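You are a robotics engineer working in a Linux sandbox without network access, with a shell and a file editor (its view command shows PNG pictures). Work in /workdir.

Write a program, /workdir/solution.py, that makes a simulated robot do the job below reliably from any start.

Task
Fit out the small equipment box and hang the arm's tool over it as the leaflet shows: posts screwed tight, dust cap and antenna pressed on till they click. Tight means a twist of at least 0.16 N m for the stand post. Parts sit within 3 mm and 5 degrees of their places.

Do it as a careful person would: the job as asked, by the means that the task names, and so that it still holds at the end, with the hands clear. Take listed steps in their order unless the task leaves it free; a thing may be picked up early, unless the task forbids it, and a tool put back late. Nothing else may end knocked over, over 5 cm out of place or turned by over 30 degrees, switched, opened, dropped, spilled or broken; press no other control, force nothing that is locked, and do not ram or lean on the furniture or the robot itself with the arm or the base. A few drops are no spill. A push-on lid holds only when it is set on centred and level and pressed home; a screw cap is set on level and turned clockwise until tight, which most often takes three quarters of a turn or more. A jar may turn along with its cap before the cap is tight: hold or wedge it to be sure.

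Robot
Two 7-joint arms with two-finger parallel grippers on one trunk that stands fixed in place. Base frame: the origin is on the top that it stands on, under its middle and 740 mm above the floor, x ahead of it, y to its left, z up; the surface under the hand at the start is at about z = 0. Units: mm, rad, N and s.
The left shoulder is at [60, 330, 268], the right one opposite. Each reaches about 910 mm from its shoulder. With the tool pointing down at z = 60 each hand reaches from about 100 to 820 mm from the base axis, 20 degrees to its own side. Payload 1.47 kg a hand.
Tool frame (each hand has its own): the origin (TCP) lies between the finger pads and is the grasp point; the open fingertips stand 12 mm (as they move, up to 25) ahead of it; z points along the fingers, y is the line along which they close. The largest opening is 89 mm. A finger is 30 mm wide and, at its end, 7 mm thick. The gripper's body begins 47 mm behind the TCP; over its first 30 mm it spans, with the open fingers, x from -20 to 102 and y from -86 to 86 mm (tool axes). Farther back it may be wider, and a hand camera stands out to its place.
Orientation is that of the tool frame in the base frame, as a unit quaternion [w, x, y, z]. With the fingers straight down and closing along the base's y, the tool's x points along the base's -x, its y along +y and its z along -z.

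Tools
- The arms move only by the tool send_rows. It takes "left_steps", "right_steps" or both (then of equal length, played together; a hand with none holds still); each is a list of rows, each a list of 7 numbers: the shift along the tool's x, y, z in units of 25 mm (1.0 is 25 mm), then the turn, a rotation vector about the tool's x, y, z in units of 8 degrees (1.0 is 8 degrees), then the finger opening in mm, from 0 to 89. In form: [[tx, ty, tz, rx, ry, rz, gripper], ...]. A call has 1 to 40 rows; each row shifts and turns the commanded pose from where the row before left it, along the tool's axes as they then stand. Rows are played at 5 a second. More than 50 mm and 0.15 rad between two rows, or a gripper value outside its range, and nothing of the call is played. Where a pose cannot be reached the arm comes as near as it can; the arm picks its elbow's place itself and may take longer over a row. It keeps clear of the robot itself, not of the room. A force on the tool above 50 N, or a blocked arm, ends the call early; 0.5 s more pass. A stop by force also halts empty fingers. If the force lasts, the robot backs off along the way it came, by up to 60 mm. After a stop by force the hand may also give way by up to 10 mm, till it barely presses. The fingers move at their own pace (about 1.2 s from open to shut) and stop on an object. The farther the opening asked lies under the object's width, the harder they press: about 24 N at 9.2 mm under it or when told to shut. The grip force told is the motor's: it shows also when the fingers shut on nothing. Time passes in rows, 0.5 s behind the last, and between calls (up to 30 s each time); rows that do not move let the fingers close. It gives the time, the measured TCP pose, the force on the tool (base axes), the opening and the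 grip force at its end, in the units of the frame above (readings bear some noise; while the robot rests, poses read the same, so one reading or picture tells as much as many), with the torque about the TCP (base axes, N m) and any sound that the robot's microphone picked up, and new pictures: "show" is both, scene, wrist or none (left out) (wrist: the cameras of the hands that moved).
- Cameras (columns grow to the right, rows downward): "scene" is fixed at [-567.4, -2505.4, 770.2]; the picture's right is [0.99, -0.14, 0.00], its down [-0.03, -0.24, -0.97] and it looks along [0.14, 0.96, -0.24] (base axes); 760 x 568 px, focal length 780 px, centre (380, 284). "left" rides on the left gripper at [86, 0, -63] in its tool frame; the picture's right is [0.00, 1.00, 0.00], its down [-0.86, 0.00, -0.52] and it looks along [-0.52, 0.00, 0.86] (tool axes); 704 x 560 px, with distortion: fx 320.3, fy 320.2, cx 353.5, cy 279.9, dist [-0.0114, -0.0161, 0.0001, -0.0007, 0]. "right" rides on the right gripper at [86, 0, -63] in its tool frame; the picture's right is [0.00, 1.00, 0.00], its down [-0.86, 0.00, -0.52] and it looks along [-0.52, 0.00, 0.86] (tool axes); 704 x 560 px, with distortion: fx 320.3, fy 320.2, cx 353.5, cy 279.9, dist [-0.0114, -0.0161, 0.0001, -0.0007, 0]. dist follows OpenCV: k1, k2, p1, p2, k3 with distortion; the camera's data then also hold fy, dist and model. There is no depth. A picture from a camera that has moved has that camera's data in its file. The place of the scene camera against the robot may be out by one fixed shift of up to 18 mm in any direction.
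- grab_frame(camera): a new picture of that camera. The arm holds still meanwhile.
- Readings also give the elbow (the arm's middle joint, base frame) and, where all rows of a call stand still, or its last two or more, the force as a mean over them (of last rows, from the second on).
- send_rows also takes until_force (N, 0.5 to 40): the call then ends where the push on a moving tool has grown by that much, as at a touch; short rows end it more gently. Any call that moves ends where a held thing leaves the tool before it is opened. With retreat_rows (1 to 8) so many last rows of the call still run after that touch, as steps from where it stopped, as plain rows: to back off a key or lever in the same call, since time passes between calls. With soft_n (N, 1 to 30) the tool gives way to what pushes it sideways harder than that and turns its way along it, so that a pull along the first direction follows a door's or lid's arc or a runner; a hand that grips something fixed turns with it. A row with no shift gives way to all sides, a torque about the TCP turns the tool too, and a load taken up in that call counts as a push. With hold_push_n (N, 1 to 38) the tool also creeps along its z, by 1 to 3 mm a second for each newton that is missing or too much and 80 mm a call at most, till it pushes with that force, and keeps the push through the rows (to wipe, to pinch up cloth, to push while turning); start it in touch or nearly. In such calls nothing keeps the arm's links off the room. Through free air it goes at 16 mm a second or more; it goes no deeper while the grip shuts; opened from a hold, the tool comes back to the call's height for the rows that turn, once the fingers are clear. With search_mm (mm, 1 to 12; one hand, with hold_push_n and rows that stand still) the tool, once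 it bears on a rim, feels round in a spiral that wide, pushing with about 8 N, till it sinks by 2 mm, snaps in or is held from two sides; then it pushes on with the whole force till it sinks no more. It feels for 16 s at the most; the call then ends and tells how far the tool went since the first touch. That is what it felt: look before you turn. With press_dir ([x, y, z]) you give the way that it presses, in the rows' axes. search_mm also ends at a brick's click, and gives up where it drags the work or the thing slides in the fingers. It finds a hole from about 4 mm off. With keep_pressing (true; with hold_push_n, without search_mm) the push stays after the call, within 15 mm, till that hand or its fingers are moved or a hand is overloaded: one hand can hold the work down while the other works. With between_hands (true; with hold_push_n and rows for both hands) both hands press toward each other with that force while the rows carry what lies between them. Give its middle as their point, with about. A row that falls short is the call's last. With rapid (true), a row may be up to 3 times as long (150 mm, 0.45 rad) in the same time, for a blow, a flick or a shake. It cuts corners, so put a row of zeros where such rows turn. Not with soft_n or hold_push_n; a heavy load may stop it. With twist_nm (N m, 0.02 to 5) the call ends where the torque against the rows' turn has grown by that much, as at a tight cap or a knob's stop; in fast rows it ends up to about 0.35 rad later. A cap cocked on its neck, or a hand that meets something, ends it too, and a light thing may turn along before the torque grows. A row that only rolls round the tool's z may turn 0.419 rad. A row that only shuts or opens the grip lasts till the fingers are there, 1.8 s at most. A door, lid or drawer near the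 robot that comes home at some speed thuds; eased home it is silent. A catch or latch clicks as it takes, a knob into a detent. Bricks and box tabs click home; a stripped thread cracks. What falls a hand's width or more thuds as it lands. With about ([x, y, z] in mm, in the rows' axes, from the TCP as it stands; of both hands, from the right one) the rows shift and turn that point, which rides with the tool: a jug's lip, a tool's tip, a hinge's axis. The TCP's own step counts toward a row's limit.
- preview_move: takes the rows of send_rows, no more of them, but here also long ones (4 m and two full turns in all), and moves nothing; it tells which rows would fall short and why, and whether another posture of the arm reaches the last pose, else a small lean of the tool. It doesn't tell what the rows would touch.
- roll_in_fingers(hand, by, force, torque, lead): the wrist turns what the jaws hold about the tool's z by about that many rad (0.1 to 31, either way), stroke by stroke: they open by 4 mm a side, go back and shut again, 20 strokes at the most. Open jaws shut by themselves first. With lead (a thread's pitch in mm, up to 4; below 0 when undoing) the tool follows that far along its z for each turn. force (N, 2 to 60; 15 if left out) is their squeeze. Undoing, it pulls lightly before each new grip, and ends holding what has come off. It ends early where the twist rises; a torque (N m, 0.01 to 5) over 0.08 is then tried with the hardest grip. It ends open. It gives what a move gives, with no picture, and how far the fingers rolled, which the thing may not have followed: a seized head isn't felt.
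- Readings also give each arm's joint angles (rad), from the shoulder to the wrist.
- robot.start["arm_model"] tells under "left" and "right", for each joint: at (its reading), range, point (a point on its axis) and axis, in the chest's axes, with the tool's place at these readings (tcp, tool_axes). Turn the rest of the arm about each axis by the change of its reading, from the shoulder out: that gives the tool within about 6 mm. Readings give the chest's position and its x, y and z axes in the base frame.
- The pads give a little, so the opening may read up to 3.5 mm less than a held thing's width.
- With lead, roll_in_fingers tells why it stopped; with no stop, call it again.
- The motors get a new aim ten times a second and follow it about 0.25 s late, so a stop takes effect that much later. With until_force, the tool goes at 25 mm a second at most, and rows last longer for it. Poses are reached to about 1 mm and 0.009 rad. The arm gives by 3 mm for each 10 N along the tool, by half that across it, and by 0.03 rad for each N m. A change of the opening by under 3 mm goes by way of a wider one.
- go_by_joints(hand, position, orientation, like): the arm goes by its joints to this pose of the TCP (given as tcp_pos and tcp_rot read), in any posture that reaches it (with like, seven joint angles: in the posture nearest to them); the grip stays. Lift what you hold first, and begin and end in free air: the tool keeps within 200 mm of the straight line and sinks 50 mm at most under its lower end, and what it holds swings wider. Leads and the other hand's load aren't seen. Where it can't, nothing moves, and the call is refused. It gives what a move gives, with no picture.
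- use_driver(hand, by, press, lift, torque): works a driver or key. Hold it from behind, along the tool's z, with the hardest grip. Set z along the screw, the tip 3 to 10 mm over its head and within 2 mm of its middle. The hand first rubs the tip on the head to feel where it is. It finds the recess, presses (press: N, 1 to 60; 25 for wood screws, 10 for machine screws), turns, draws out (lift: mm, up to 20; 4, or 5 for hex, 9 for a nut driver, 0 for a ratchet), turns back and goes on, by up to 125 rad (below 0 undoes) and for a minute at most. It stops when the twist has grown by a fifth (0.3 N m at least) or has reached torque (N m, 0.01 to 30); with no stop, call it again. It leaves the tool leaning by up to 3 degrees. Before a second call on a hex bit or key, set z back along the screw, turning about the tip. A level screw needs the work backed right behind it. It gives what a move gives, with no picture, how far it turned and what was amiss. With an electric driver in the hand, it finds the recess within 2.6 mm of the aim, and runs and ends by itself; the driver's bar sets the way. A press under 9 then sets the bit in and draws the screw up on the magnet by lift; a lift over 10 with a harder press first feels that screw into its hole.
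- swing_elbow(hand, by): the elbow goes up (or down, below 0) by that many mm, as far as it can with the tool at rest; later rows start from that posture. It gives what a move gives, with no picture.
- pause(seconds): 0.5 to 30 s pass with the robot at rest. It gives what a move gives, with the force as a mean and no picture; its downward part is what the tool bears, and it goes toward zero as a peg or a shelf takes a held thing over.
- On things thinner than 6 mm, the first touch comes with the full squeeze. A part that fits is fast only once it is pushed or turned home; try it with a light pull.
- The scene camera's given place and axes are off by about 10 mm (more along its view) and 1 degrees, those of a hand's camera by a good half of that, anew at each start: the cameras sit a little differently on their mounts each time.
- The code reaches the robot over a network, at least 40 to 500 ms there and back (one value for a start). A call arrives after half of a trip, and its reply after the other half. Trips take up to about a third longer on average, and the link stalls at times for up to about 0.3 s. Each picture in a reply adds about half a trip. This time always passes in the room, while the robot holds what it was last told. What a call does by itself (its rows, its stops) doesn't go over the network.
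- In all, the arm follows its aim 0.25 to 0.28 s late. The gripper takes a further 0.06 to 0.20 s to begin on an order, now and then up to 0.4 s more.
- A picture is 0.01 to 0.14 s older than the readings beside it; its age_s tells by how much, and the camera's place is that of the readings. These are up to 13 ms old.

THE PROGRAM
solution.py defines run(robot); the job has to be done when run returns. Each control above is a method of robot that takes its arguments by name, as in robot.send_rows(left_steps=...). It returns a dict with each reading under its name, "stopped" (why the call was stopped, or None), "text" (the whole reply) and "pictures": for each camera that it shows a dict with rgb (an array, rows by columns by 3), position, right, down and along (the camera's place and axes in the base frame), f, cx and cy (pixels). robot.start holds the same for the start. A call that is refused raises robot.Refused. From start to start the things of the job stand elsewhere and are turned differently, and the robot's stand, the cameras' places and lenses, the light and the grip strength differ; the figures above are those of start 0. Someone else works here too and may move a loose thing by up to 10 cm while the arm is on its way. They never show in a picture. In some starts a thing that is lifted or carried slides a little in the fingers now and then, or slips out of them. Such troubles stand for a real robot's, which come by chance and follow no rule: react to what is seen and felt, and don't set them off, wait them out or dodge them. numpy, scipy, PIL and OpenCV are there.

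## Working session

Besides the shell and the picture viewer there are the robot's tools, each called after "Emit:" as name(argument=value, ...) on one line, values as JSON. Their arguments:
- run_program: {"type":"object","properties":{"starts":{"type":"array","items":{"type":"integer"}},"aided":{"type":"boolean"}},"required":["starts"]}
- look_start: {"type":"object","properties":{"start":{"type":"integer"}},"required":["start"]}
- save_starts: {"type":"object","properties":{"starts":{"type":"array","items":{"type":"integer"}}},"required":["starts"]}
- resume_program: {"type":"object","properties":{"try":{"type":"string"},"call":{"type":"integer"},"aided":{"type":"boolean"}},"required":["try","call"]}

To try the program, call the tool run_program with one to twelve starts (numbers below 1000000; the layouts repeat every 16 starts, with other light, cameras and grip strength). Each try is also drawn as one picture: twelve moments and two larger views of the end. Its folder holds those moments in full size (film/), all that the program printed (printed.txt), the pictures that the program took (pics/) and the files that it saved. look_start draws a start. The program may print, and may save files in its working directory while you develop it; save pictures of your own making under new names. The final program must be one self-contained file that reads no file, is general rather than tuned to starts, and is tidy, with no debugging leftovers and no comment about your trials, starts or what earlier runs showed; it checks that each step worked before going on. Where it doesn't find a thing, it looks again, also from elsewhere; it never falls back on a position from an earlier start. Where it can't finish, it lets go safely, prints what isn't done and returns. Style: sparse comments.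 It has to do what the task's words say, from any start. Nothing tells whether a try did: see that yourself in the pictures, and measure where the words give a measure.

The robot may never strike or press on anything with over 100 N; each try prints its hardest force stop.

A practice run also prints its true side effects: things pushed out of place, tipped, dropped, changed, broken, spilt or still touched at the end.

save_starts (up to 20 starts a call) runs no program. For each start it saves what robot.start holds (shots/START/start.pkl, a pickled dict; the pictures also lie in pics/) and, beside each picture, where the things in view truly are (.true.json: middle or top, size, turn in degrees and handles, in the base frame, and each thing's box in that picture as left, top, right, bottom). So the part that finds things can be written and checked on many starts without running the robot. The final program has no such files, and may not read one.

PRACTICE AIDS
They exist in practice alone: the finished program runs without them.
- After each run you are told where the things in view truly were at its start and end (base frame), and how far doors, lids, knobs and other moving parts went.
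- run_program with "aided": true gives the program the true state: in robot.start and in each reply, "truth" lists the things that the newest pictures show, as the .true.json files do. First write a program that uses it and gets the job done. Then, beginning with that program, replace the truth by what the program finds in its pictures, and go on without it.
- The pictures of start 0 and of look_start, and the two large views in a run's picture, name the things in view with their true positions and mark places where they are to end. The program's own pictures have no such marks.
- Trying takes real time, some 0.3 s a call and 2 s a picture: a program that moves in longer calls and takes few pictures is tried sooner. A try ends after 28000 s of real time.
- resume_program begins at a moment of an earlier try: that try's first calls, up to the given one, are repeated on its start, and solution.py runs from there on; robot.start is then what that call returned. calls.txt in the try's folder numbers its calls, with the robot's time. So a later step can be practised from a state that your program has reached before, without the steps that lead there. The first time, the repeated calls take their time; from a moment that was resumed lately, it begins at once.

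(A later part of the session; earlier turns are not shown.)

```bash
cd /workdir && cat src/40_vision.py src/45_find.py
```

```text
# ---------------------------------------------------------------- pictures

def sample(image, uv):
    """The image at these points, given in rows."""
    return cv2.remap(image, uv.astype(np.float32), None, cv2.INTER_LINEAR)


class Camera:
    """A hand's camera: how its place differs from the one told, and how the table looks to it."""

    def __init__(self):
        self.fix, self.wood = np.eye(4), np.zeros(3, np.float32)


class View:
    """A picture, with the robot's own parts that stood in its way."""

    def __init__(self, picture, camera, robot_parts):
        self.camera, self.robot_parts = camera, robot_parts
        axes = np.column_stack([picture[k] for k in ("right", "down", "along")])
        self.told = frame(picture["position"], Rotation.from_matrix(axes).as_matrix())
        self.focal = np.array([picture["f"], picture.get("fy", picture["f"])])
        self.centre = np.array([picture["cx"], picture["cy"]]) - 0.5
        self.dist = np.array(picture.get("dist", np.zeros(5)), float)
        self.rgb = np.ascontiguousarray(picture["rgb"], np.uint8)
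        self.size = np.array(self.rgb.shape[1::-1])

    @property
    def pose(self):
        return self.told @ self.camera.fix

    @property
    def hand_pose(self):
        return self.told @ inverse(MOUNT)

    @property
    def eye(self):
        return self.pose[:3, 3]

    def project(self, points):
        """Pixels of base-frame points, and which of them are in the picture."""
        pose = self.pose
        c = (points - pose[:3, 3]) @ pose[:3, :3]
        depth = np.maximum(c[..., 2], 1e-3)
        x, y = c[..., 0] / depth, c[..., 1] / depth
        r = np.minimum(x * x + y * y, 3.0)
        k1, k2, p1, p2, k3 = self.dist
        scale = 1 + r * (k1 + r * (k2 + r * k3))
        uv = np.stack([x * scale + 2 * p1 * x * y + p2 * (r + 2 * x * x),
                       y * scale + 2 * p2 * x * y + p1 * (r + 2 * y * y)], -1) * self.focal + self.centre
        return uv, (r < 3) & (depth > 45) & (uv > 3).all(-1) & (uv < self.size - 4).all(-1)

    def rays(self, uv):
        """Unit rays through pixels, in the camera's own axes."""
        flat = cv2.undistortPoints(((uv - self.centre) / self.focal)[:, None], np.eye(3), self.dist)
        return unit(np.c_[flat[:, 0], np.ones(len(uv))])

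    @cached_property
    def lab(self):
        lab = cv2.cvtColor(self.rgb.astype(np.float32) / 255, cv2.COLOR_RGB2LAB)
        return cv2.GaussianBlur(lab * np.float32([2.55, 2.5, 2.5]), (0, 0), 0.7)

    @cached_property
    def grain(self):
        """Edge direction as a doubled angle, scaled from 0 (no edge) to 1; sharp and blurred."""
        gx, gy = (cv2.Sobel(self.lab, -1, i, 1 - i, scale=1 / 8) for i in (1, 0))
        doubled = np.dstack([(gx * gx - gy * gy).sum(2), 2 * (gx * gy).sum(2)])
        strength = (gx * gx + gy * gy).sum(2)
        sharp = doubled / (strength + cv2.dilate(strength, np.ones((3, 3))) + 40)[..., None] * 2
        return sharp, cv2.GaussianBlur(sharp, (0, 0), 2)

    def tints(self):
        """Red and blue against green, and brightness, as logarithms."""
        r, g, b = np.log(cv2.GaussianBlur(self.rgb, (0, 0), 0.8).astype(np.float32) + 8).transpose(2, 0, 1)
        return np.dstack([r - g, b - g, g])

    @cached_property
    def paints(self):
        """Each pixel's paint; UNSEEN where the robot itself is in the way."""
        red, blue, light = (self.tints() - self.camera.wood).transpose(2, 0, 1)
        paints = np.select(
            [red < -0.5, red > 0.5, (blue < -0.5) & (red < 0.2), (red > 0.08) & (red + blue > 0.21),
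             red > 0.14, light < -1.05, light < -0.3, blue < 0.1],
            [BLUE, RED, YELLOW, SALMON, ORANGE, DARK, GREY, WOOD], LIGHT).astype(np.uint8)
        w, h = self.size // 8
        uv = np.stack(np.meshgrid(np.arange(w), np.arange(h)), -1).reshape(-1, 2) * 8 + 3.5
        own = hidden(apply(self.pose, self.rays(uv) * 250), self.eye, self.robot_parts, 3)
        own = cv2.resize(own.reshape(h, w).astype(np.uint8), paints.shape[::-1], interpolation=cv2.INTER_NEAREST)
        paints[own > 0] = UNSEEN
        return paints


def hidden(points, eye, blockers, grow):
    """Which points lie behind one of the placed shapes."""
    out = np.zeros(len(points), bool)
    if not len(points):
        return out
    rays = points - eye
    for shape, T in blockers:
        middle = apply(T, shape.middle) - eye
        along = np.clip(rays @ middle / (rays * rays).sum(1), 0, 1)
        near = np.linalg.norm(middle - rays * along[:, None], axis=1) < shape.radius + grow
        if near.any():
            back = inverse(T)
            out[near] |= shape.hides(apply(back, points[near]), apply(back, eye), grow)
    return out


def screened(points, eye, blockers):
    """Which points lie behind or at the very edge of placed shapes, not counting those that they rest on."""
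    return hidden(points + 4 * unit(eye - points), eye, blockers, 1.0)


class Group:
    """Placed shapes that are matched to pictures as one."""

    def __init__(self, parts):
        self.parts, self.middle = parts, parts[0][0].middle

    def edges(self, eye):
        found = []
        for i, (shape, T) in enumerate(self.parts):
            points, tangents = shape.edges(apply(inverse(T), eye))
            points = apply(T, points)
            seen = ~screened(points, eye, self.parts[:i] + self.parts[i + 1:])
            found.append(np.c_[points, tangents @ T[:3, :3].T][seen])
        return np.hsplit(np.vstack(found), 2)


def balance(camera, views):
    """Learns the table's colour as this camera shows it."""
    table = np.mgrid[0:600:15, -500:500:15, 0:1].reshape(3, -1).T.astype(float)
    tints = []
    for view in views:
        uv, shown = view.project(table)
        tints.append(sample(view.tints(), uv[shown][None])[0])
    tints = np.vstack(tints)
    warmth = tints[:, 0] - tints[:, 1]
    camera.wood = np.median(tints[warmth > np.percentile(warmth, 80) - 0.15], 0)


def calibrate(views):
    """Finds how each camera really sits, from features that the pictures share."""
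    cameras = list({id(v.camera): v.camera for v in views}.values())
    sift, matcher = cv2.SIFT_create(2500, contrastThreshold=0.008), cv2.BFMatcher()
    features = []
    for view in views:
        keys, notes = sift.detectAndCompute(cv2.cvtColor(view.rgb, cv2.COLOR_RGB2GRAY), None)
        rays = view.rays(np.array([k.pt for k in keys]) - 0.25)
        free = ~hidden(apply(view.told, rays * 300), view.eye, view.robot_parts, 14)
        notes = np.sqrt(notes / notes.sum(1, keepdims=True))
        features.append((rays[free], notes[free]))
    pairs, rays = [], []
    for i, j in itertools.combinations(range(len(views)), 2):
        if np.linalg.norm(views[i].eye - views[j].eye) < 450:
            for best, second in matcher.knnMatch(features[i][1], features[j][1], k=2):
                if best.distance < 0.8 * second.distance:
                    pairs.append((i, j))
                    rays.append((features[i][0][best.queryIdx], features[j][0][best.trainIdx]))
    pairs, rays = np.array(pairs), np.array(rays)
    told = np.array([v.told for v in views])
    owner = [cameras.index(v.camera) for v in views]

    def fixes(x):
        return np.array([nudged(np.eye(4), twist, np.zeros(3)) for twist in x.reshape(-1, 6)])

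    def meet(x, use):
        poses = (told @ fixes(x)[owner])[pairs[use]]
        a, b = np.einsum("nkij,nkj->kni", poses[..., :3, :3], rays[use])
        between, normal = poses[:, 1, :3, 3] - poses[:, 0, :3, 3], np.cross(a, b)
        sine = np.maximum(np.linalg.norm(normal, axis=1), 1e-6)
        s, t = ((np.cross(between, d) * normal).sum(1) / sine ** 2 for d in (b, a))
        pixel = np.hypot(s, t) / views[0].focal[0] + 1e-6
        height = (poses[:, 0, 2, 3] + a[:, 2] * s + poses[:, 1, 2, 3] + b[:, 2] * t) / 2
        sane = (np.minimum(s, t) > 100) & (np.maximum(s, t) < 800) & (sine > 0.12)
        return (between * normal).sum(1) / sine / pixel, height * sine / pixel, sane

    def residuals(x, use, table):
        miss, height, _ = meet(x, use)
        return np.r_[miss, height[table[use]], x / np.tile([60, 60, 60, 6, 6, 6], len(cameras))]

    x = np.zeros(6 * len(cameras))
    for limit in (16, 6, 2.5, 1.2, 1.0):
        miss, height, sane = meet(x, slice(None))
        use, table = sane & (np.abs(miss) < limit), np.abs(height) < (limit if limit < 3 else 0)
        x = least_squares(residuals, x, args=(use, table), loss="cauchy", f_scale=limit / 4).x
    for camera, fix in zip(cameras, fixes(x)):
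        camera.fix = fix


class Sight:
    """The edge points of a placed shape that one view shows, and how a small move shifts them."""

    def __init__(self, shape, T, view, blockers, moves, most):
        eye = view.eye
        points, tangents = shape.edges(apply(inverse(T), eye))
        points, tangents = apply(T, points), tangents @ T[:3, :3].T
        uv, shown = view.project(points)
        shown[shown] = ~(hidden(points[shown], eye, view.robot_parts, 2.5) | screened(points[shown], eye, blockers))
        keep = np.flatnonzero(shown)
        keep = keep[np.linspace(0, len(keep) - 1, min(most, len(keep))).astype(int)]
        self.view, self.share = view, shown.mean() if len(shown) else 0.0
        points, self.uv = points[keep], uv[keep]
        along = unit(view.project(points + 0.1 * tangents[keep])[0] - self.uv)
        self.normal = along[:, ::-1] * (1, -1)
        arms = points - apply(T, shape.middle)
        flow = moves[:, None, :3] + np.cross(np.radians(moves[:, None, 3:]), arms)
        self.flow = (view.project(points + 0.01 * flow)[0] - self.uv) / 0.01

    def support(self, steps, blurred):
        """Summed edge support after each of these steps along the moves."""
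        nx, ny = self.normal.T
        grain = sample(self.view.grain[blurred], self.uv + np.tensordot(steps, self.flow, 1))
        return grain[..., 0] @ (nx * nx - ny * ny) + grain[..., 1] @ (2 * nx * ny)

    def offsets(self, reach):
        """For each point the distance to the likeliest edge across it, in pixels, and its weight."""
        s = np.arange(-reach - 0.5, reach + 0.6, 0.25)
        uv = (self.uv[:, None] + self.normal[:, None] * s[:, None]).astype(np.float32)
        profile = cv2.remap(self.view.lab, uv, None, cv2.INTER_CUBIC)
        slope, s = np.linalg.norm(profile[:, 4:] - profile[:, :-4], axis=2), s[2:-2]
        before, here, after = slope[:, :-2], slope[:, 1:-1], slope[:, 2:]
        peaks = here * ((here >= before) & (here > after))
        i, j = np.arange(len(uv)), (peaks * np.exp(-(s[1:-1] / reach) ** 2)).argmax(1)
        bend = np.minimum(before - 2 * here + after, -1e-6)[i, j]
        offset = s[1:-1][j] + np.clip(0.125 * (before - after)[i, j] / bend, -0.25, 0.25)
        return offset, peaks[i, j] ** 2 / (peaks[i, j] ** 2 + 80)


def sights(shape, T, views, blockers, moves, most):
    found = (Sight(shape, T, view, blockers, moves, most) for view in views)
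    return [s for s in found if len(s.uv) >= 6]


def match(shape, T, views, blockers):
    """How well the pictures bear a pose out (0 to 1), and how many whole views' worth they show."""
    seen = sights(shape, T, views, blockers, np.eye(6)[:1], 400)
    shown = sum(s.share for s in seen)
    total = sum(s.support(np.zeros((1, 1)), False)[0] / len(s.uv) * s.share for s in seen)
    return total / max(shown, 1e-6), shown


def seek(shape, T, views, blockers, moves, rounds=(1, 0.4)):
    """The best pose within about one of each of the moves (rows of shifts and turns)."""
    random = np.random.default_rng(0)
    for scale in rounds:
        seen = sights(shape, T, views, blockers, moves, 90)
        if not seen:
            break
        best = np.zeros(len(moves))
        for spread, blurred in ((scale, True), (scale / 3, True), (scale / 6, False)):
            steps = best + spread * random.uniform(-1, 1, (50 * len(moves), len(moves)))
            steps[0] = best
            best = steps[sum(s.support(steps, blurred) * s.share / len(s.uv) for s in seen).argmax()]
        T = nudged(T, best @ moves, apply(T, shape.middle))
    return T


def polish(shape, T, views, blockers, moves, reaches=(3, 2, 1.5)):
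    """The pose fitted to the edges, with the moves' sizes as a weak prior."""
    moved = np.zeros(len(moves))
    for reach in reaches:
        seen = sights(shape, T, views, blockers, moves, 400)
        if not seen:
            break
        slopes = np.vstack([(s.flow * s.normal).sum(2).T for s in seen])
        offset, trust = np.hstack([s.offsets(reach) for s in seen])
        step = np.zeros(len(moves))
        for width in np.geomspace(reach, reach / 4, 4):
            w = trust / (1 + ((offset - slopes @ step) / width) ** 2) ** 2 / 4
            step = np.linalg.solve(slopes.T @ (slopes * w[:, None]) + np.eye(len(moves)),
                                   slopes.T @ (w * offset) - moved)
        T, moved = nudged(T, step @ moves, apply(T, shape.middle)), moved + step
    return T


# ---------------------------------------------------------------- finding things

BENCH = ((-120, -720), (780, 720))
CELL = 4


class Votes:
    """What paints a set of views shows at each spot over a patch of the bench, level by level."""

    def __init__(self, views, patch=BENCH):
        self.views, self.counts = views, {}
        self.spots = np.stack(np.meshgrid(*(np.arange(a, b, CELL, dtype=float) for a, b in zip(*patch)),
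                                          indexing="ij"), -1)

    def level(self, z):
        return np.dstack([self.spots, np.full(self.spots.shape[:2], z)])

    def likeness(self, paints, z, taken):
        """From below -1 where the table is seen through a spot, to 1 where it has these paints."""
        points = self.level(z)
        if z not in self.counts:
            counts = np.zeros((BLUE + 1, *points.shape[:2]), np.uint8)
            for view in self.views:
                uv, shown = view.project(points)
                u, v = np.rint(uv[shown]).astype(int).T
                counts[(view.paints[v, u], *np.nonzero(shown))] += 1
            self.counts[z] = counts
        counts = self.counts[z].astype(np.float32)
        like, wood = counts[list(paints)].sum(0), counts[WOOD]
        other = counts[WOOD + 1:].sum(0) - like
        likeness = (like - 1.5 * wood) / (like + wood + 0.5 * other + 0.3)
        for shape, T in taken:
            near = np.linalg.norm(points - apply(T, shape.middle), axis=2) < shape.radius
            near[near] = shape.distance(apply(inverse(T), points[near])) < 2
            likeness[near] = np.minimum(likeness[near], 0)
        return likeness

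    def table(self):
        """The space over the table top, as a placed shape."""
        wood = cv2.morphologyEx(np.uint8(self.likeness((), 0, []) < -1), cv2.MORPH_OPEN, np.ones((9, 9)))
        (x, y), (length, width), yaw = cv2.minAreaRect(np.float32(self.spots[wood > 0]))
        return Shape(block(length / 2, width / 2, -900, 900, edges="")), shift(x, y) @ turn(Z, yaw)

    def guesses(self, kind, rest, taken, most):
        """Poses at which the thing, resting so, would explain the paints best."""
        shape, middle = kind.shape, apply(rest, kind.shape.middle)
        rest = shift(-middle[0], -middle[1]) @ rest
        cloud = shape.middle + np.random.default_rng(0).uniform(-1, 1, (20000, 3)) * shape.radius
        heights = apply(rest, cloud[shape.distance(cloud) < 0])[:, 2]
        levels = sorted({4 + 8 * int(z // 8) for z in np.percentile(heights, (45, 70, 88))})
        stride = 2 if shape.radius > 150 else 1
        maps = [self.likeness(kind.paints, z, taken)[::stride, ::stride] for z in levels]
        n = math.ceil((shape.radius + 16) / CELL / stride)
        around = np.mgrid[-n:n + 1, -n:n + 1, 0:1][..., 0].transpose(1, 2, 0) * CELL * stride
        span = 360 if lean(rest) > 1 else kind.symmetry
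        yaws = np.linspace(0, span, round(span * max(shape.radius, 28) / 800) or 1, endpoint=False)
        scores = np.zeros((len(yaws), *maps[0].shape), np.float32)
        for score, yaw in zip(scores, yaws):
            for z, likeness in zip(levels, maps):
                d = shape.distance(apply(inverse(turn(Z, yaw) @ rest), around + Z * z))
                inside, outside = np.clip(0.5 - d / CELL, 0, 1), (d > 4) & (d < 16)
                kernel = inside / max(inside.sum(), 1) - 0.4 * outside / outside.sum()
                score += cv2.filter2D(likeness, -1, kernel.astype(np.float32)) / len(levels)
        spots, found, best = self.spots[::stride, ::stride], [], scores.max()
        while len(found) < most and scores.max() > max(0.2, 0.6 * best):
            k, i, j = np.unravel_index(scores.argmax(), scores.shape)
            found.append((float(scores[k, i, j]), shift(*spots[i, j]) @ turn(Z, yaws[k]) @ rest))
            alike = np.abs((yaws - yaws[k] + span / 2) % max(span, 1) - span / 2) < 25
            near = np.linalg.norm(spots - spots[i, j], axis=2) < 8 + 0.25 * shape.radius
            scores[alike[:, None, None] & near] = -1
        return found


def freedom(kind, T, size, tilting=False):
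    """The moves a thing has where it rests, each shifting it by about so many mm."""
    angle = math.degrees(size / kind.shape.radius)
    moves = [np.r_[size * X, 0, 0, 0], np.r_[size * Y, 0, 0, 0]]
    if kind.symmetry or lean(T) > 20:
        moves.append(np.r_[0, 0, 0, angle * Z])
    if tilting:
        across = [axis for axis in T[:3, :3].T[:3 if kind.symmetry else 2]]
        moves = moves[:2] + [np.r_[size * Z, 0, 0, 0]] + [np.r_[0, 0, 0, angle * axis] for axis in across]
    return np.array(moves)


def nearest(views, point, count):
    """The views that show a point best."""
    shown = [v for v in views if v.project(point)[1] and not hidden(point[None], v.eye, v.robot_parts, 0)[0]]
    return sorted(shown or views, key=lambda v: np.linalg.norm(v.eye - point))[:count]


def settle(kind, T, views, others, size, tilting=False):
    """The best supported pose within about so many mm of this one, with its score."""
    views = nearest(views, apply(T, kind.shape.middle), 10)
    T = seek(kind.shape, T, views, others, freedom(kind, T, size, tilting))
    T = polish(kind.shape, T, views, others, freedom(kind, T, min(size, 4), tilting))
    score, shown = match(kind.shape, T, views, others)
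    return score * shown / (shown + 0.1), T


def find(kind, rest, votes, others, tilting=False):
    """The best supported pose of a thing that rests so among the others, with its score."""
    tried = []
    for vote, T in votes.guesses(kind, rest, others, 10):
        views = nearest(votes.views, apply(T, kind.shape.middle), 7)
        T = seek(kind.shape, T, views, others, freedom(kind, T, 6 + kind.shape.radius / 15, tilting), (1,))
        score, shown = match(kind.shape, T, views, others)
        tried.append((score * shown / (shown + 0.3) * vote ** 0.5, T))
    tried.sort(key=first, reverse=True)
    return max((settle(kind, T, votes.views, others, 8 if tilting else 4, tilting) for _, T in tried[:3]),
               key=first, default=(0.0, None))
```

```bash
cd /workdir && cat src/50_plan.py src/60_hand.py
```

```text
# ---------------------------------------------------------------- ways to hold things

class Grasp:
    """The TCP's pose in a thing's frame, the thing's width there, and how much the grasp is to be avoided.

    A grasp that is not exact will do to set a thing down elsewhere, but not to fit it.
    """

    def __init__(self, pose, width, cost, exact=True):
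        self.pose, self.width, self.cost, self.exact = pose, round(width), cost, exact
        self.opening = self.width + 10


# where a thing is gripped: the spot, the heading of the pads, the width, how far up the pads it lies, a cost
HOLDS = {"post": [((0, 0, 88), 0, 26.4, 14, 0)],
         "antenna": [((0, 0, 70), 0, 10.3, 16, 0)],
         "cap": [((0, 0, 11), 0, 25, 8, 0)],
         "round nest": [((0, 0, 20), 0, 50, 13, 0)],
         "oblong nest": [((0, 0, 20), 0, 44.6, 13, 0), ((0, 0, 20), 90, 76.6, 13, 2)],
         "bridge": [((0, 0, 7), 0, 55.7, 4.5, 0), ((40, 0, 7), 0, 55.7, 4.5, 3), ((-40, 0, 7), 0, 55.7, 4.5, 3),
                    ((66, 0, 7), 90, 74, 4.5, 4), ((-66, 0, 7), 90, 74, 4.5, 4)],
         "tool": [((0, 0, 116), yaw, 43.2, 12, 0) for yaw in range(0, 180, 30)],
         "pin": [((0, 0, 11), 0, 16, 6, 0)]}


def skewed_pin_grasps():
    skin = PIN.skin(1.5)
    for tilt, skew, side in itertools.product((-105, -90, -75, 75, 90, 105),
                                              (-80, -70, -40, -20, 20, 40, 70, 80, 90), (0, -5, 5)):
        pose = shift(z=11 * (abs(skew) < 45)) @ turn(Y, tilt) @ DOWN @ turn(Z, skew) @ shift(side)
        x, y, _ = apply(inverse(pose), skin).T
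        low, high = y[np.abs(x) < 15].min(), y[np.abs(x) < 15].max()
        for depth in (6, 4):
            cost = 8 + abs(abs(tilt) - 90) / 10 + abs(side) / 3 + 12 / depth + (45 - abs(abs(skew) - 45)) / 8
            yield Grasp(pose @ shift(0, (low + high) / 2, depth - fingertip(high - low)), high - low, cost, False)


@lru_cache(None)
def grasps(name):
    """All grasps of a kind of thing, the best first."""
    shape, found = KINDS[name].shape, list(skewed_pin_grasps()) if name == "pin" else []
    for spot, yaw, width, best, cost in HOLDS[name]:
        tips = np.array([(x, 0, fingertip(width)) for x in (-15, 15)])
        depths = {best} | {depth for depth in (10, 6, 4) if depth < best - 1}
        for tilt, depth, side in itertools.product(range(-120, 121, 15), depths, (0, -8, 8, -11, 11)):
            pose = frame(spot) @ turn(Z, yaw) @ turn(Y, tilt) @ DOWN @ shift(side, 0, depth - fingertip(width))
            slant = min(abs(tilt), abs(abs(tilt) - 90) + 30) / 10
            blind = 4 * (apply(pose, MOUNT[:3, 3])[2] < spot[2])
            grasp = Grasp(pose, width, cost + slant + blind + (side / 8) ** 4 + 12 / depth - 12 / best,
                          name != "post" or tilt == side == 0)
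            on_flange = name == "tool" and apply(pose, tips)[:, 2].min() < 103.5
            if not on_flange and shape.distance(apply(pose, hand_skin(grasp.opening, 8))).min() > 3:
                found.append(grasp)
    return sorted(found, key=lambda grasp: grasp.cost)


class Thing:
    """A thing and its pose, which follows the thing that it stands on."""

    def __init__(self, kind):
        self.kind, self.name, self.lost = kind, kind.name, True
        self.base = self.local = self.seat = None

    def put(self, pose, base=None):
        self.base, self.local, self.lost = base, inverse(base.pose) @ pose if base else pose, False

    def rides(self, other):
        return self is other or bool(self.base and self.base.rides(other))

    @property
    def pose(self):
        return self.base.pose @ self.local if self.base else self.local

    @property
    def middle(self):
        return apply(self.pose, self.kind.shape.middle)


class Stance:
    """How a hand stands to take a thing up or set it down, with the postures behind and above it."""

    BACK = 80

    def __init__(self, hand, grasp, spin, pose, postures, cost):
        self.hand, self.grasp, self.spin, self.pose, self.cost = hand, grasp, spin, pose, cost
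        self.at, self.behind, self.above = postures


Plan = namedtuple("Plan", "take leave goal cost")


# ---------------------------------------------------------------- keeping clear

class Bench:
    """What stands where, and how the arms get about between it."""

    MARGIN = 30
    WALLS = [(Shape(block(300, 400, -100, 1500)), shift(-430, 800)),
             (Shape(block(300, 400, -100, 1500)), shift(-430, -800))]

    def __init__(self, hands):
        self.hands, self.things, self.table = hands, [], None
        self.random = np.random.default_rng(0)
        self.fixed = POLE + [hand.foot for hand in hands]

    def solids(self, *but):
        return [(thing.kind.shape, thing.pose) for thing in self.things if not thing.lost and thing not in but]

    def the(self, name):
        return next(thing for thing in self.things if thing.name == name)

    def goal(self, seat):
        return self.the(seat.base).pose @ seat.pose

    def open_seats(self):
        return [seat for seat in SEATS if not any(thing.seat is seat for thing in self.things)]

    def loose(self, name):
        return [thing for thing in self.things if thing.name == name and not thing.seat]

    def riders(self, base):
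        return [thing for thing in self.things if thing.rides(base)]

    def robot_room(self, hand, q, points, parked):
        """How far an arm keeps from the things, and it and the hand's points from where the robot won't go."""
        other = self.hands[1 - self.hands.index(hand)]
        balls, n = hand.balls(q), hand.UPPER
        upper, lower = balls[:, :n], balls[:, n:]
        arm = np.minimum(clearance(lower, self.solids(hand.load), 90), lower[..., 2]) - hand.GIRTHS[n:]
        points = np.concatenate([points, lower], 1)
        girths = np.r_[np.zeros(points.shape[1] - len(arm[0])), hand.GIRTHS[n:]]
        own = (np.linalg.norm(points[:, :, None] - upper[:, None], axis=3) - hand.GIRTHS[:n]).min(2)
        own = np.minimum(own, clearance(points, [hand.foot], 110)) - 12
        own[:, -len(arm[0]):-4] = np.inf
        apart = clearance(points, other.body(tuple(other.parked if parked else other.joints)), 140) - 48
        robot = np.minimum(np.minimum(own, apart), clearance(points, POLE + self.WALLS, 90)) - girths
        return np.minimum(arm.min(1), robot.min(1))

    def stance(self, hand, thing, grasp, pose, rise, limit):
        """The best stance cheaper than the limit for holding a thing that stands at this pose."""
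        solids = self.solids(thing) + self.fixed
        spins = spins_by(thing.kind.symmetry or (15 if lean(pose) < 45 else 7.5))
        targets = pose @ spins @ grasp.pose
        shut, wide = hand_skin(grasp.width, 8), hand_skin(grasp.opening, 6)
        use = (np.abs(targets[:, 2, 1]) < 0.2) & (targets[:, 2, 2] < 0.1)
        use[use] = (apply(targets[use], shut)[..., 2] > np.where(shut[:, 2] < -35, 20, 1.2)).all(1)
        if use.any():
            use[use] = clearance(apply(targets[use], shut), solids, 3).min(1) > 1.5
        if not use.any():
            return None
        spins, targets = spins[use], targets[use]
        postures, strains = hand.postures(targets)
        strains += np.array([[15 * abs(target[2, 1]) + hand.doubt(target)] for target in targets])
        which, coarse = np.nonzero(strains < limit)[0], hand_skin(grasp.opening, 20)
        if not len(which):
            return None
        postures, strains = postures[strains < limit], strains[strains < limit]
        floors = strains + crowded(self.robot_room(hand, postures, apply(targets[which], coarse), True), 6, 30)
        best, crowding = None, {}
        for k in np.argsort(floors):
            i = which[k]
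            if floors[k] >= limit:
                break
            backs = targets[i] @ [shift(z=-d) for d in (0, 12, 25, 50, Stance.BACK)]
            rises = [shift(z=d) for d in np.linspace(0, rise, 4)] @ targets[i]
            if i not in crowding:
                points = np.vstack([*apply(backs, wide), *apply(rises, shut)])
                touches = clearance(points, solids, 2).min() < 1.5
                crowding[i] = np.inf if touches else crowded(clearance(points + 10 * Z, solids, 12).min(), 1, 12)
            if floors[k] + crowding[i] >= limit:
                continue
            ends = np.array([targets[i], backs[-1], rises[-1]])
            q, strain = hand.solve(ends, postures[k])
            if np.abs(q - q[0]).max() < 1:
                room = self.robot_room(hand, q, apply(ends, coarse), True).min()
                cost = strains[k] + strain.max() - strain[0] + crowding[i] + crowded(room, 6, 30)
                if cost < limit:
                    best, limit = Stance(hand, grasp, spins[i], targets[i], q, cost), cost
        return best

    def plan(self, thing, source, goal, rise, limit, exact=True):
        """The cheapest way to take a thing up at the source and set it down at the goal."""
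        best = None
        for grasp, hand in itertools.product(grasps(thing.kind.name), self.hands):
            spare = limit - grasp.cost
            if spare < 1 + limit / 5:
                break
            take = (grasp.exact or not exact) and self.stance(hand, thing, grasp, source, LIFT, spare)
            leave = take and self.stance(hand, thing, grasp, goal, rise, spare - take.cost)
            if leave:
                limit = grasp.cost + take.cost + leave.cost
                best = Plan(take, leave, goal, limit)
        return best

    def free_places(self, thing):
        """Roomy spots on the table, near the thing and within easy reach; for each, its poses there."""
        kind = thing.kind
        spots = np.mgrid[200:601:20, -560:561:20, 0:1].reshape(3, -1).T.astype(float)
        spots = spots[clearance(spots, [self.table], 1) < -80 - kind.shape.radius]
        room = clearance(spots + 20 * Z, self.solids(thing) + self.fixed, 85 + kind.shape.radius)
        reach = np.min([np.linalg.norm(spots - hand.foot[1][:3, 3], axis=1) for hand in self.hands], 0)
        merit = room - 0.1 * np.linalg.norm(spots - thing.middle, axis=1) - 0.3 * np.abs(reach - 350)
        merit[room < min(45 + kind.shape.radius, 20 + room.max() / 1.5)] = -np.inf
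        yaws = range(0, 360 if lean(kind.rest) > 1 else kind.symmetry or 1, 90)
        for _ in range(4):
            if merit.max() > -np.inf:
                spot = spots[merit.argmax()]
                merit[np.linalg.norm(spots - spot, axis=1) < 200] = -np.inf
                yield [frame(spot) @ turn(Z, yaw) @ kind.rest for yaw in yaws]

    def relay(self, thing, goal, rise, limit, later):
        """A way to set the thing down elsewhere, from where it goes to its goal on the bench as it is later."""
        best = None
        for poses in self.free_places(thing):
            for pose in poses:
                onward = later.plan(thing, pose, goal, rise, min(limit - 1, 14))
                there = onward and self.plan(thing, thing.pose, pose, LIFT, limit - onward.cost, False)
                if there:
                    best, limit = there, there.cost + onward.cost
            if best:
                break
        return best

    def room(self, hand, way, parked=False):
        """The least room along straight moves of the joints through these postures."""
        q = np.vstack([np.linspace(a, b, 2 + int(np.abs(b - a).max() / 0.07)) for a, b in zip(way, way[1:])])
        points = apply(hand.forward(q)[0], hand.skin)
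        things = clearance(points, self.solids(hand.load), self.MARGIN).min()
        return min(things, points[..., 2].min(), self.robot_room(hand, q, points, parked).min() + self.MARGIN - 8)

    def shaft(self, hand, q):
        """Postures one above the other from this one up, as far as the way is clear."""
        way, need = [q], min(self.room(hand, [q, q]) - 3, 5)
        pose = hand.forward(q[None])[0]
        while pose[0, 2, 3] < 460:
            pose = shift(z=40) @ pose
            (above,), (strain,) = hand.solve(pose, way[-1])
            if strain == np.inf or np.abs(above - way[-1]).max() > 0.6 or self.room(hand, [way[-1], above]) < need:
                break
            way.append(above)
        return way

    def route(self, hand, goal, detour=False):
        """Postures that lead the arm to the goal: up, across with room to spare, and down."""
        start = hand.joints
        if not detour and self.room(hand, [start, goal]) >= self.MARGIN:
            return [start, goal]
        shafts = self.shaft(hand, start), self.shaft(hand, goal)
        heights = [hand.forward(np.array(shaft))[0][:, 2, 3] for shaft in shafts]
        for level in [*np.arange(min(h[0] for h in heights) + 20, 480, 40), np.inf]:
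            ends = [s[:1 + min((h < level).sum(), len(s) - 1)] for s, h in zip(shafts, heights)]
            up, down = ([*end[:-1:3], end[-1]] for end in ends)
            if not detour and self.room(hand, [up[-1], down[-1]]) >= self.MARGIN:
                return up + down[::-1]
        across = self.detour(hand, up[-1], down[-1])
        return across and up[:-1] + across + down[-2::-1]

    def detour(self, hand, start, goal):
        """A way between two postures, found by branching out from both of them at random."""
        need = min(self.MARGIN, *(self.room(hand, [q, q]) - 3 for q in (start, goal)))
        random, trees = self.random, ([[start]], [[goal]])

        def closest(tree, q):
            return min(tree, key=lambda way: np.linalg.norm(way[-1] - q) + 0.5 * len(way))

        for k in range(600):
            spread = min(0.2 + k / 100, 1.2) * np.array([1, 1, 0.3, 1, 1, 1, 1])
            via = start + random.uniform(0.1, 0.9) * (goal - start) + random.uniform(-spread, spread)
            via = np.clip(via, hand.low + 0.4, hand.high - 0.4)
            if abs(via[5]) < 0.5 or via[3] < 0.7 or self.room(hand, [via, via]) < need:
                continue
            ways = [closest(tree, via) for tree in trees]
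            clear = [self.room(hand, [way[-1], via]) >= need for way in ways]
            if all(clear):
                return ways[0] + [via] + ways[1][::-1]
            for tree, way in itertools.compress(zip(trees, ways), clear):
                tree.append(way + [via])
        return None

    def follow(self, hand, q):
        for attempt in range(10):
            way = self.route(hand, q, attempt > 0)
            if way and all(hand.swing(posture) for posture in way[1:]):
                return
            if not way and attempt:
                break
        raise Blocked(f"the {hand.name} arm found no way")

    def park(self, hand):
        if np.abs(hand.joints - hand.parked).max() > 0.3:
            self.follow(hand, hand.parked)

    def travel(self, hand, q):
        """Takes a hand to a posture, with the other one out of the way."""
        self.park(self.hands[1 - self.hands.index(hand)])
        self.follow(hand, q)


LIFT, EASY = 60, 12


@lru_cache(None)
def spins_by(step):
    return np.array([turn(Z, angle) for angle in np.arange(0, 360, step)])


def crowded(room, least, ample):
    """The cost of having so little room."""
    return np.where(room < least, np.inf, 8 * (np.maximum(ample - room, 0) / (ample - least)) ** 2)


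# ---------------------------------------------------------------- working a hand

class Trouble(Exception):
    """Something did not go as planned; the step may be tried again."""


class Blocked(Trouble):
    """An arm could not get where it was sent."""


class Changed(Trouble):
    """Things no longer stand as the plan had them."""


class Hopeless(Exception):
    """The job cannot go on."""


class Link:
    """The robot's controls, its last reply, and whether the last thing heard was a part snapping home."""

    def __init__(self, robot):
        self.robot, self.reading, self.snapped = robot, robot.start, False

    def call(self, control, **arguments):
        reply = getattr(self.robot, control)(**arguments)
        for sound in re.findall("snap|click|pop", " ".join(re.findall("heard:.*", reply.get("text", "")))):
            self.snapped = sound != "pop"
        if "left_tcp_pos" in reply:
            self.reading = reply
        return reply


class Hand(Arm):
    """An arm with its gripper and camera, what it was last told, and what it holds."""

    def __init__(self, link, name):
        super().__init__(link.reading, name)
        self.link, self.camera, self.failed = link, Camera(), []
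        self.side = np.sign(self.points[0, 1])
        self.aim, self.opening = self.pose, 89
        self.load = self.grasp = None
        self.parked = self.posture(shift(390, 520 * self.side, 400) @ turn(Z, 120 * self.side) @ DOWN)

    def read(self, key):
        return self.link.reading[f"{self.name}_{key}"]

    @property
    def pose(self):
        w, x, y, z = self.read("tcp_rot")
        return frame(self.read("tcp_pos"), Rotation.from_quat([x, y, z, w]).as_matrix())

    @property
    def joints(self):
        return np.array(self.read("joint angles"))

    @property
    def width(self):
        return min(max(round(self.read("grip_width")), 0), 89)

    @property
    def load_pose(self):
        return self.pose @ inverse(self.grasp.pose)

    @property
    def skin(self):
        """Points on the hand and on what it holds."""
        points = hand_skin(self.width, 15)
        if self.load:
            points = np.vstack([points, apply(inverse(self.grasp.pose), self.load.kind.shape.skin(15))])
        return points

    def posture(self, pose):
        (postures,), (strains,) = self.postures(pose[None])
        return postures[strains.argmin()] if strains.min() < np.inf else None

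    def doubt(self, pose):
        """A cost for poses near those that this hand has failed at."""
        gaps = (gap(pose, other) for other in self.failed)
        return sum(2 + 10 * (angle < 20) for distance, angle in gaps if distance < 30)

    def look(self):
        view = View(self.link.call("grab_frame", camera=self.name)["pictures"][self.name], self.camera, POLE)
        view.robot_parts = POLE + [(gripper(self.width), view.hand_pose)]
        return view

    def send(self, rows, **options):
        return self.link.call("send_rows", **{f"{self.name}_steps": rows}, show="none", **options)

    def grip(self, opening):
        self.opening = min(opening, 89)
        self.send([[0, 0, 0, 0, 0, 0, self.opening]])

    def check_load(self):
        """Follows the load, and tells if it has left the fingers."""
        if not self.load:
            return
        self.load.put(self.load_pose)
        if abs(self.width - self.grasp.width) > 3:
            self.grip(0)
            if self.width < 4:
                thing, self.load = self.load, None
                thing.lost = True
                raise Trouble(f"the {thing.name} slipped out of the fingers")
            self.grasp = Grasp(self.grasp.pose, self.width, self.grasp.cost, self.grasp.exact)

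    def line(self, *poses, step=25, **options):
        """Goes straight through these poses; tells whether it got to the last."""
        rows, last = [], self.aim
        for pose in poses:
            distance, angle = gap(last, pose)
            n = max(1, math.ceil(distance / step), math.ceil(angle / 6))
            twist = rotvec(last[:3, :3].T @ pose[:3, :3]) / n
            for k in range(n):
                axes = last[:3, :3] @ Rotation.from_rotvec(twist * k).as_matrix()
                move = axes.T @ (pose[:3, 3] - last[:3, 3]) / n
                rows.append([*(move / 25).tolist(), *(np.degrees(twist) / 8).tolist(), self.opening])
            last = pose
        replies = (self.send(rows[k:k + 40], **options) for k in range(0, len(rows), 40))
        arrived = not any(reply["stopped"] or "out of reach" in reply["text"] for reply in replies)
        self.aim = last if arrived else self.pose
        self.check_load()
        return arrived

    def feel(self, *poses, step=10, force=5):
        """Goes from pose to pose until it touches something, making up for the error seen at each."""
        lag = np.zeros(3)
        for pose in poses:
            if not self.line(shift(*lag) @ pose, step=step, until_force=force):
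                return False
            lag = np.clip(lag + 0.7 * (pose - self.pose)[:3, 3], -2.5, 2.5)
        return True

    def press(self, force, **options):
        """Pushes straight down with so many newtons, and then eases any sideways strain."""
        self.send([[0, 0, 0, 0, 0, 0, self.opening]] * 4, hold_push_n=force,
                  press_dir=(-self.pose[2, :3]).tolist(), **options)
        self.aim = self.pose
        self.check_load()
        for _ in range(3):
            strain = np.multiply(self.read("wrist_force"), (1, 1, 0))
            if np.linalg.norm(strain) > 4:
                self.line(shift(*0.2 * strain) @ self.aim)
                self.aim = self.pose

    def roll(self, by, **options):
        reply = self.link.call("roll_in_fingers", hand=self.name, by=by, force=30,
                               lead=math.copysign(PITCH, by), **options)
        self.aim, self.opening = self.pose, self.width
        return reply["text"]

    def swing(self, q):
        """Goes by its joints to this posture, in parts where the tool would stray; tells whether it got there."""
        postures = np.linspace(self.joints, q, 9)
        path = self.forward(postures)[0]
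        places = path[:, :3, 3]
        stray = np.linalg.norm(places - np.linspace(places[0], places[-1], 9), axis=1).max()
        if stray > 140 or places[:, 2].min() < places[[0, -1], 2].min() - 30:
            return self.swing(max(postures[[4, 3, 5]], key=lambda via: min(abs(via[5]), 0.4))) and self.swing(q)
        x, y, z, w = Rotation.from_matrix(path[-1, :3, :3]).as_quat().tolist()
        try:
            reply = self.link.call("go_by_joints", hand=self.name, position=places[-1].tolist(),
                                   orientation=[w, x, y, z], like=q.tolist())
        except self.link.robot.Refused:
            return False
        arrived = not reply["stopped"] and gap(self.pose, path[-1])[0] < 10
        self.aim = path[-1] if arrived else self.pose
        self.check_load()
        if not arrived:
            raise Blocked(f"the {self.name} arm was stopped on its way")
        return np.abs(self.joints - q).max() < 1.2
```

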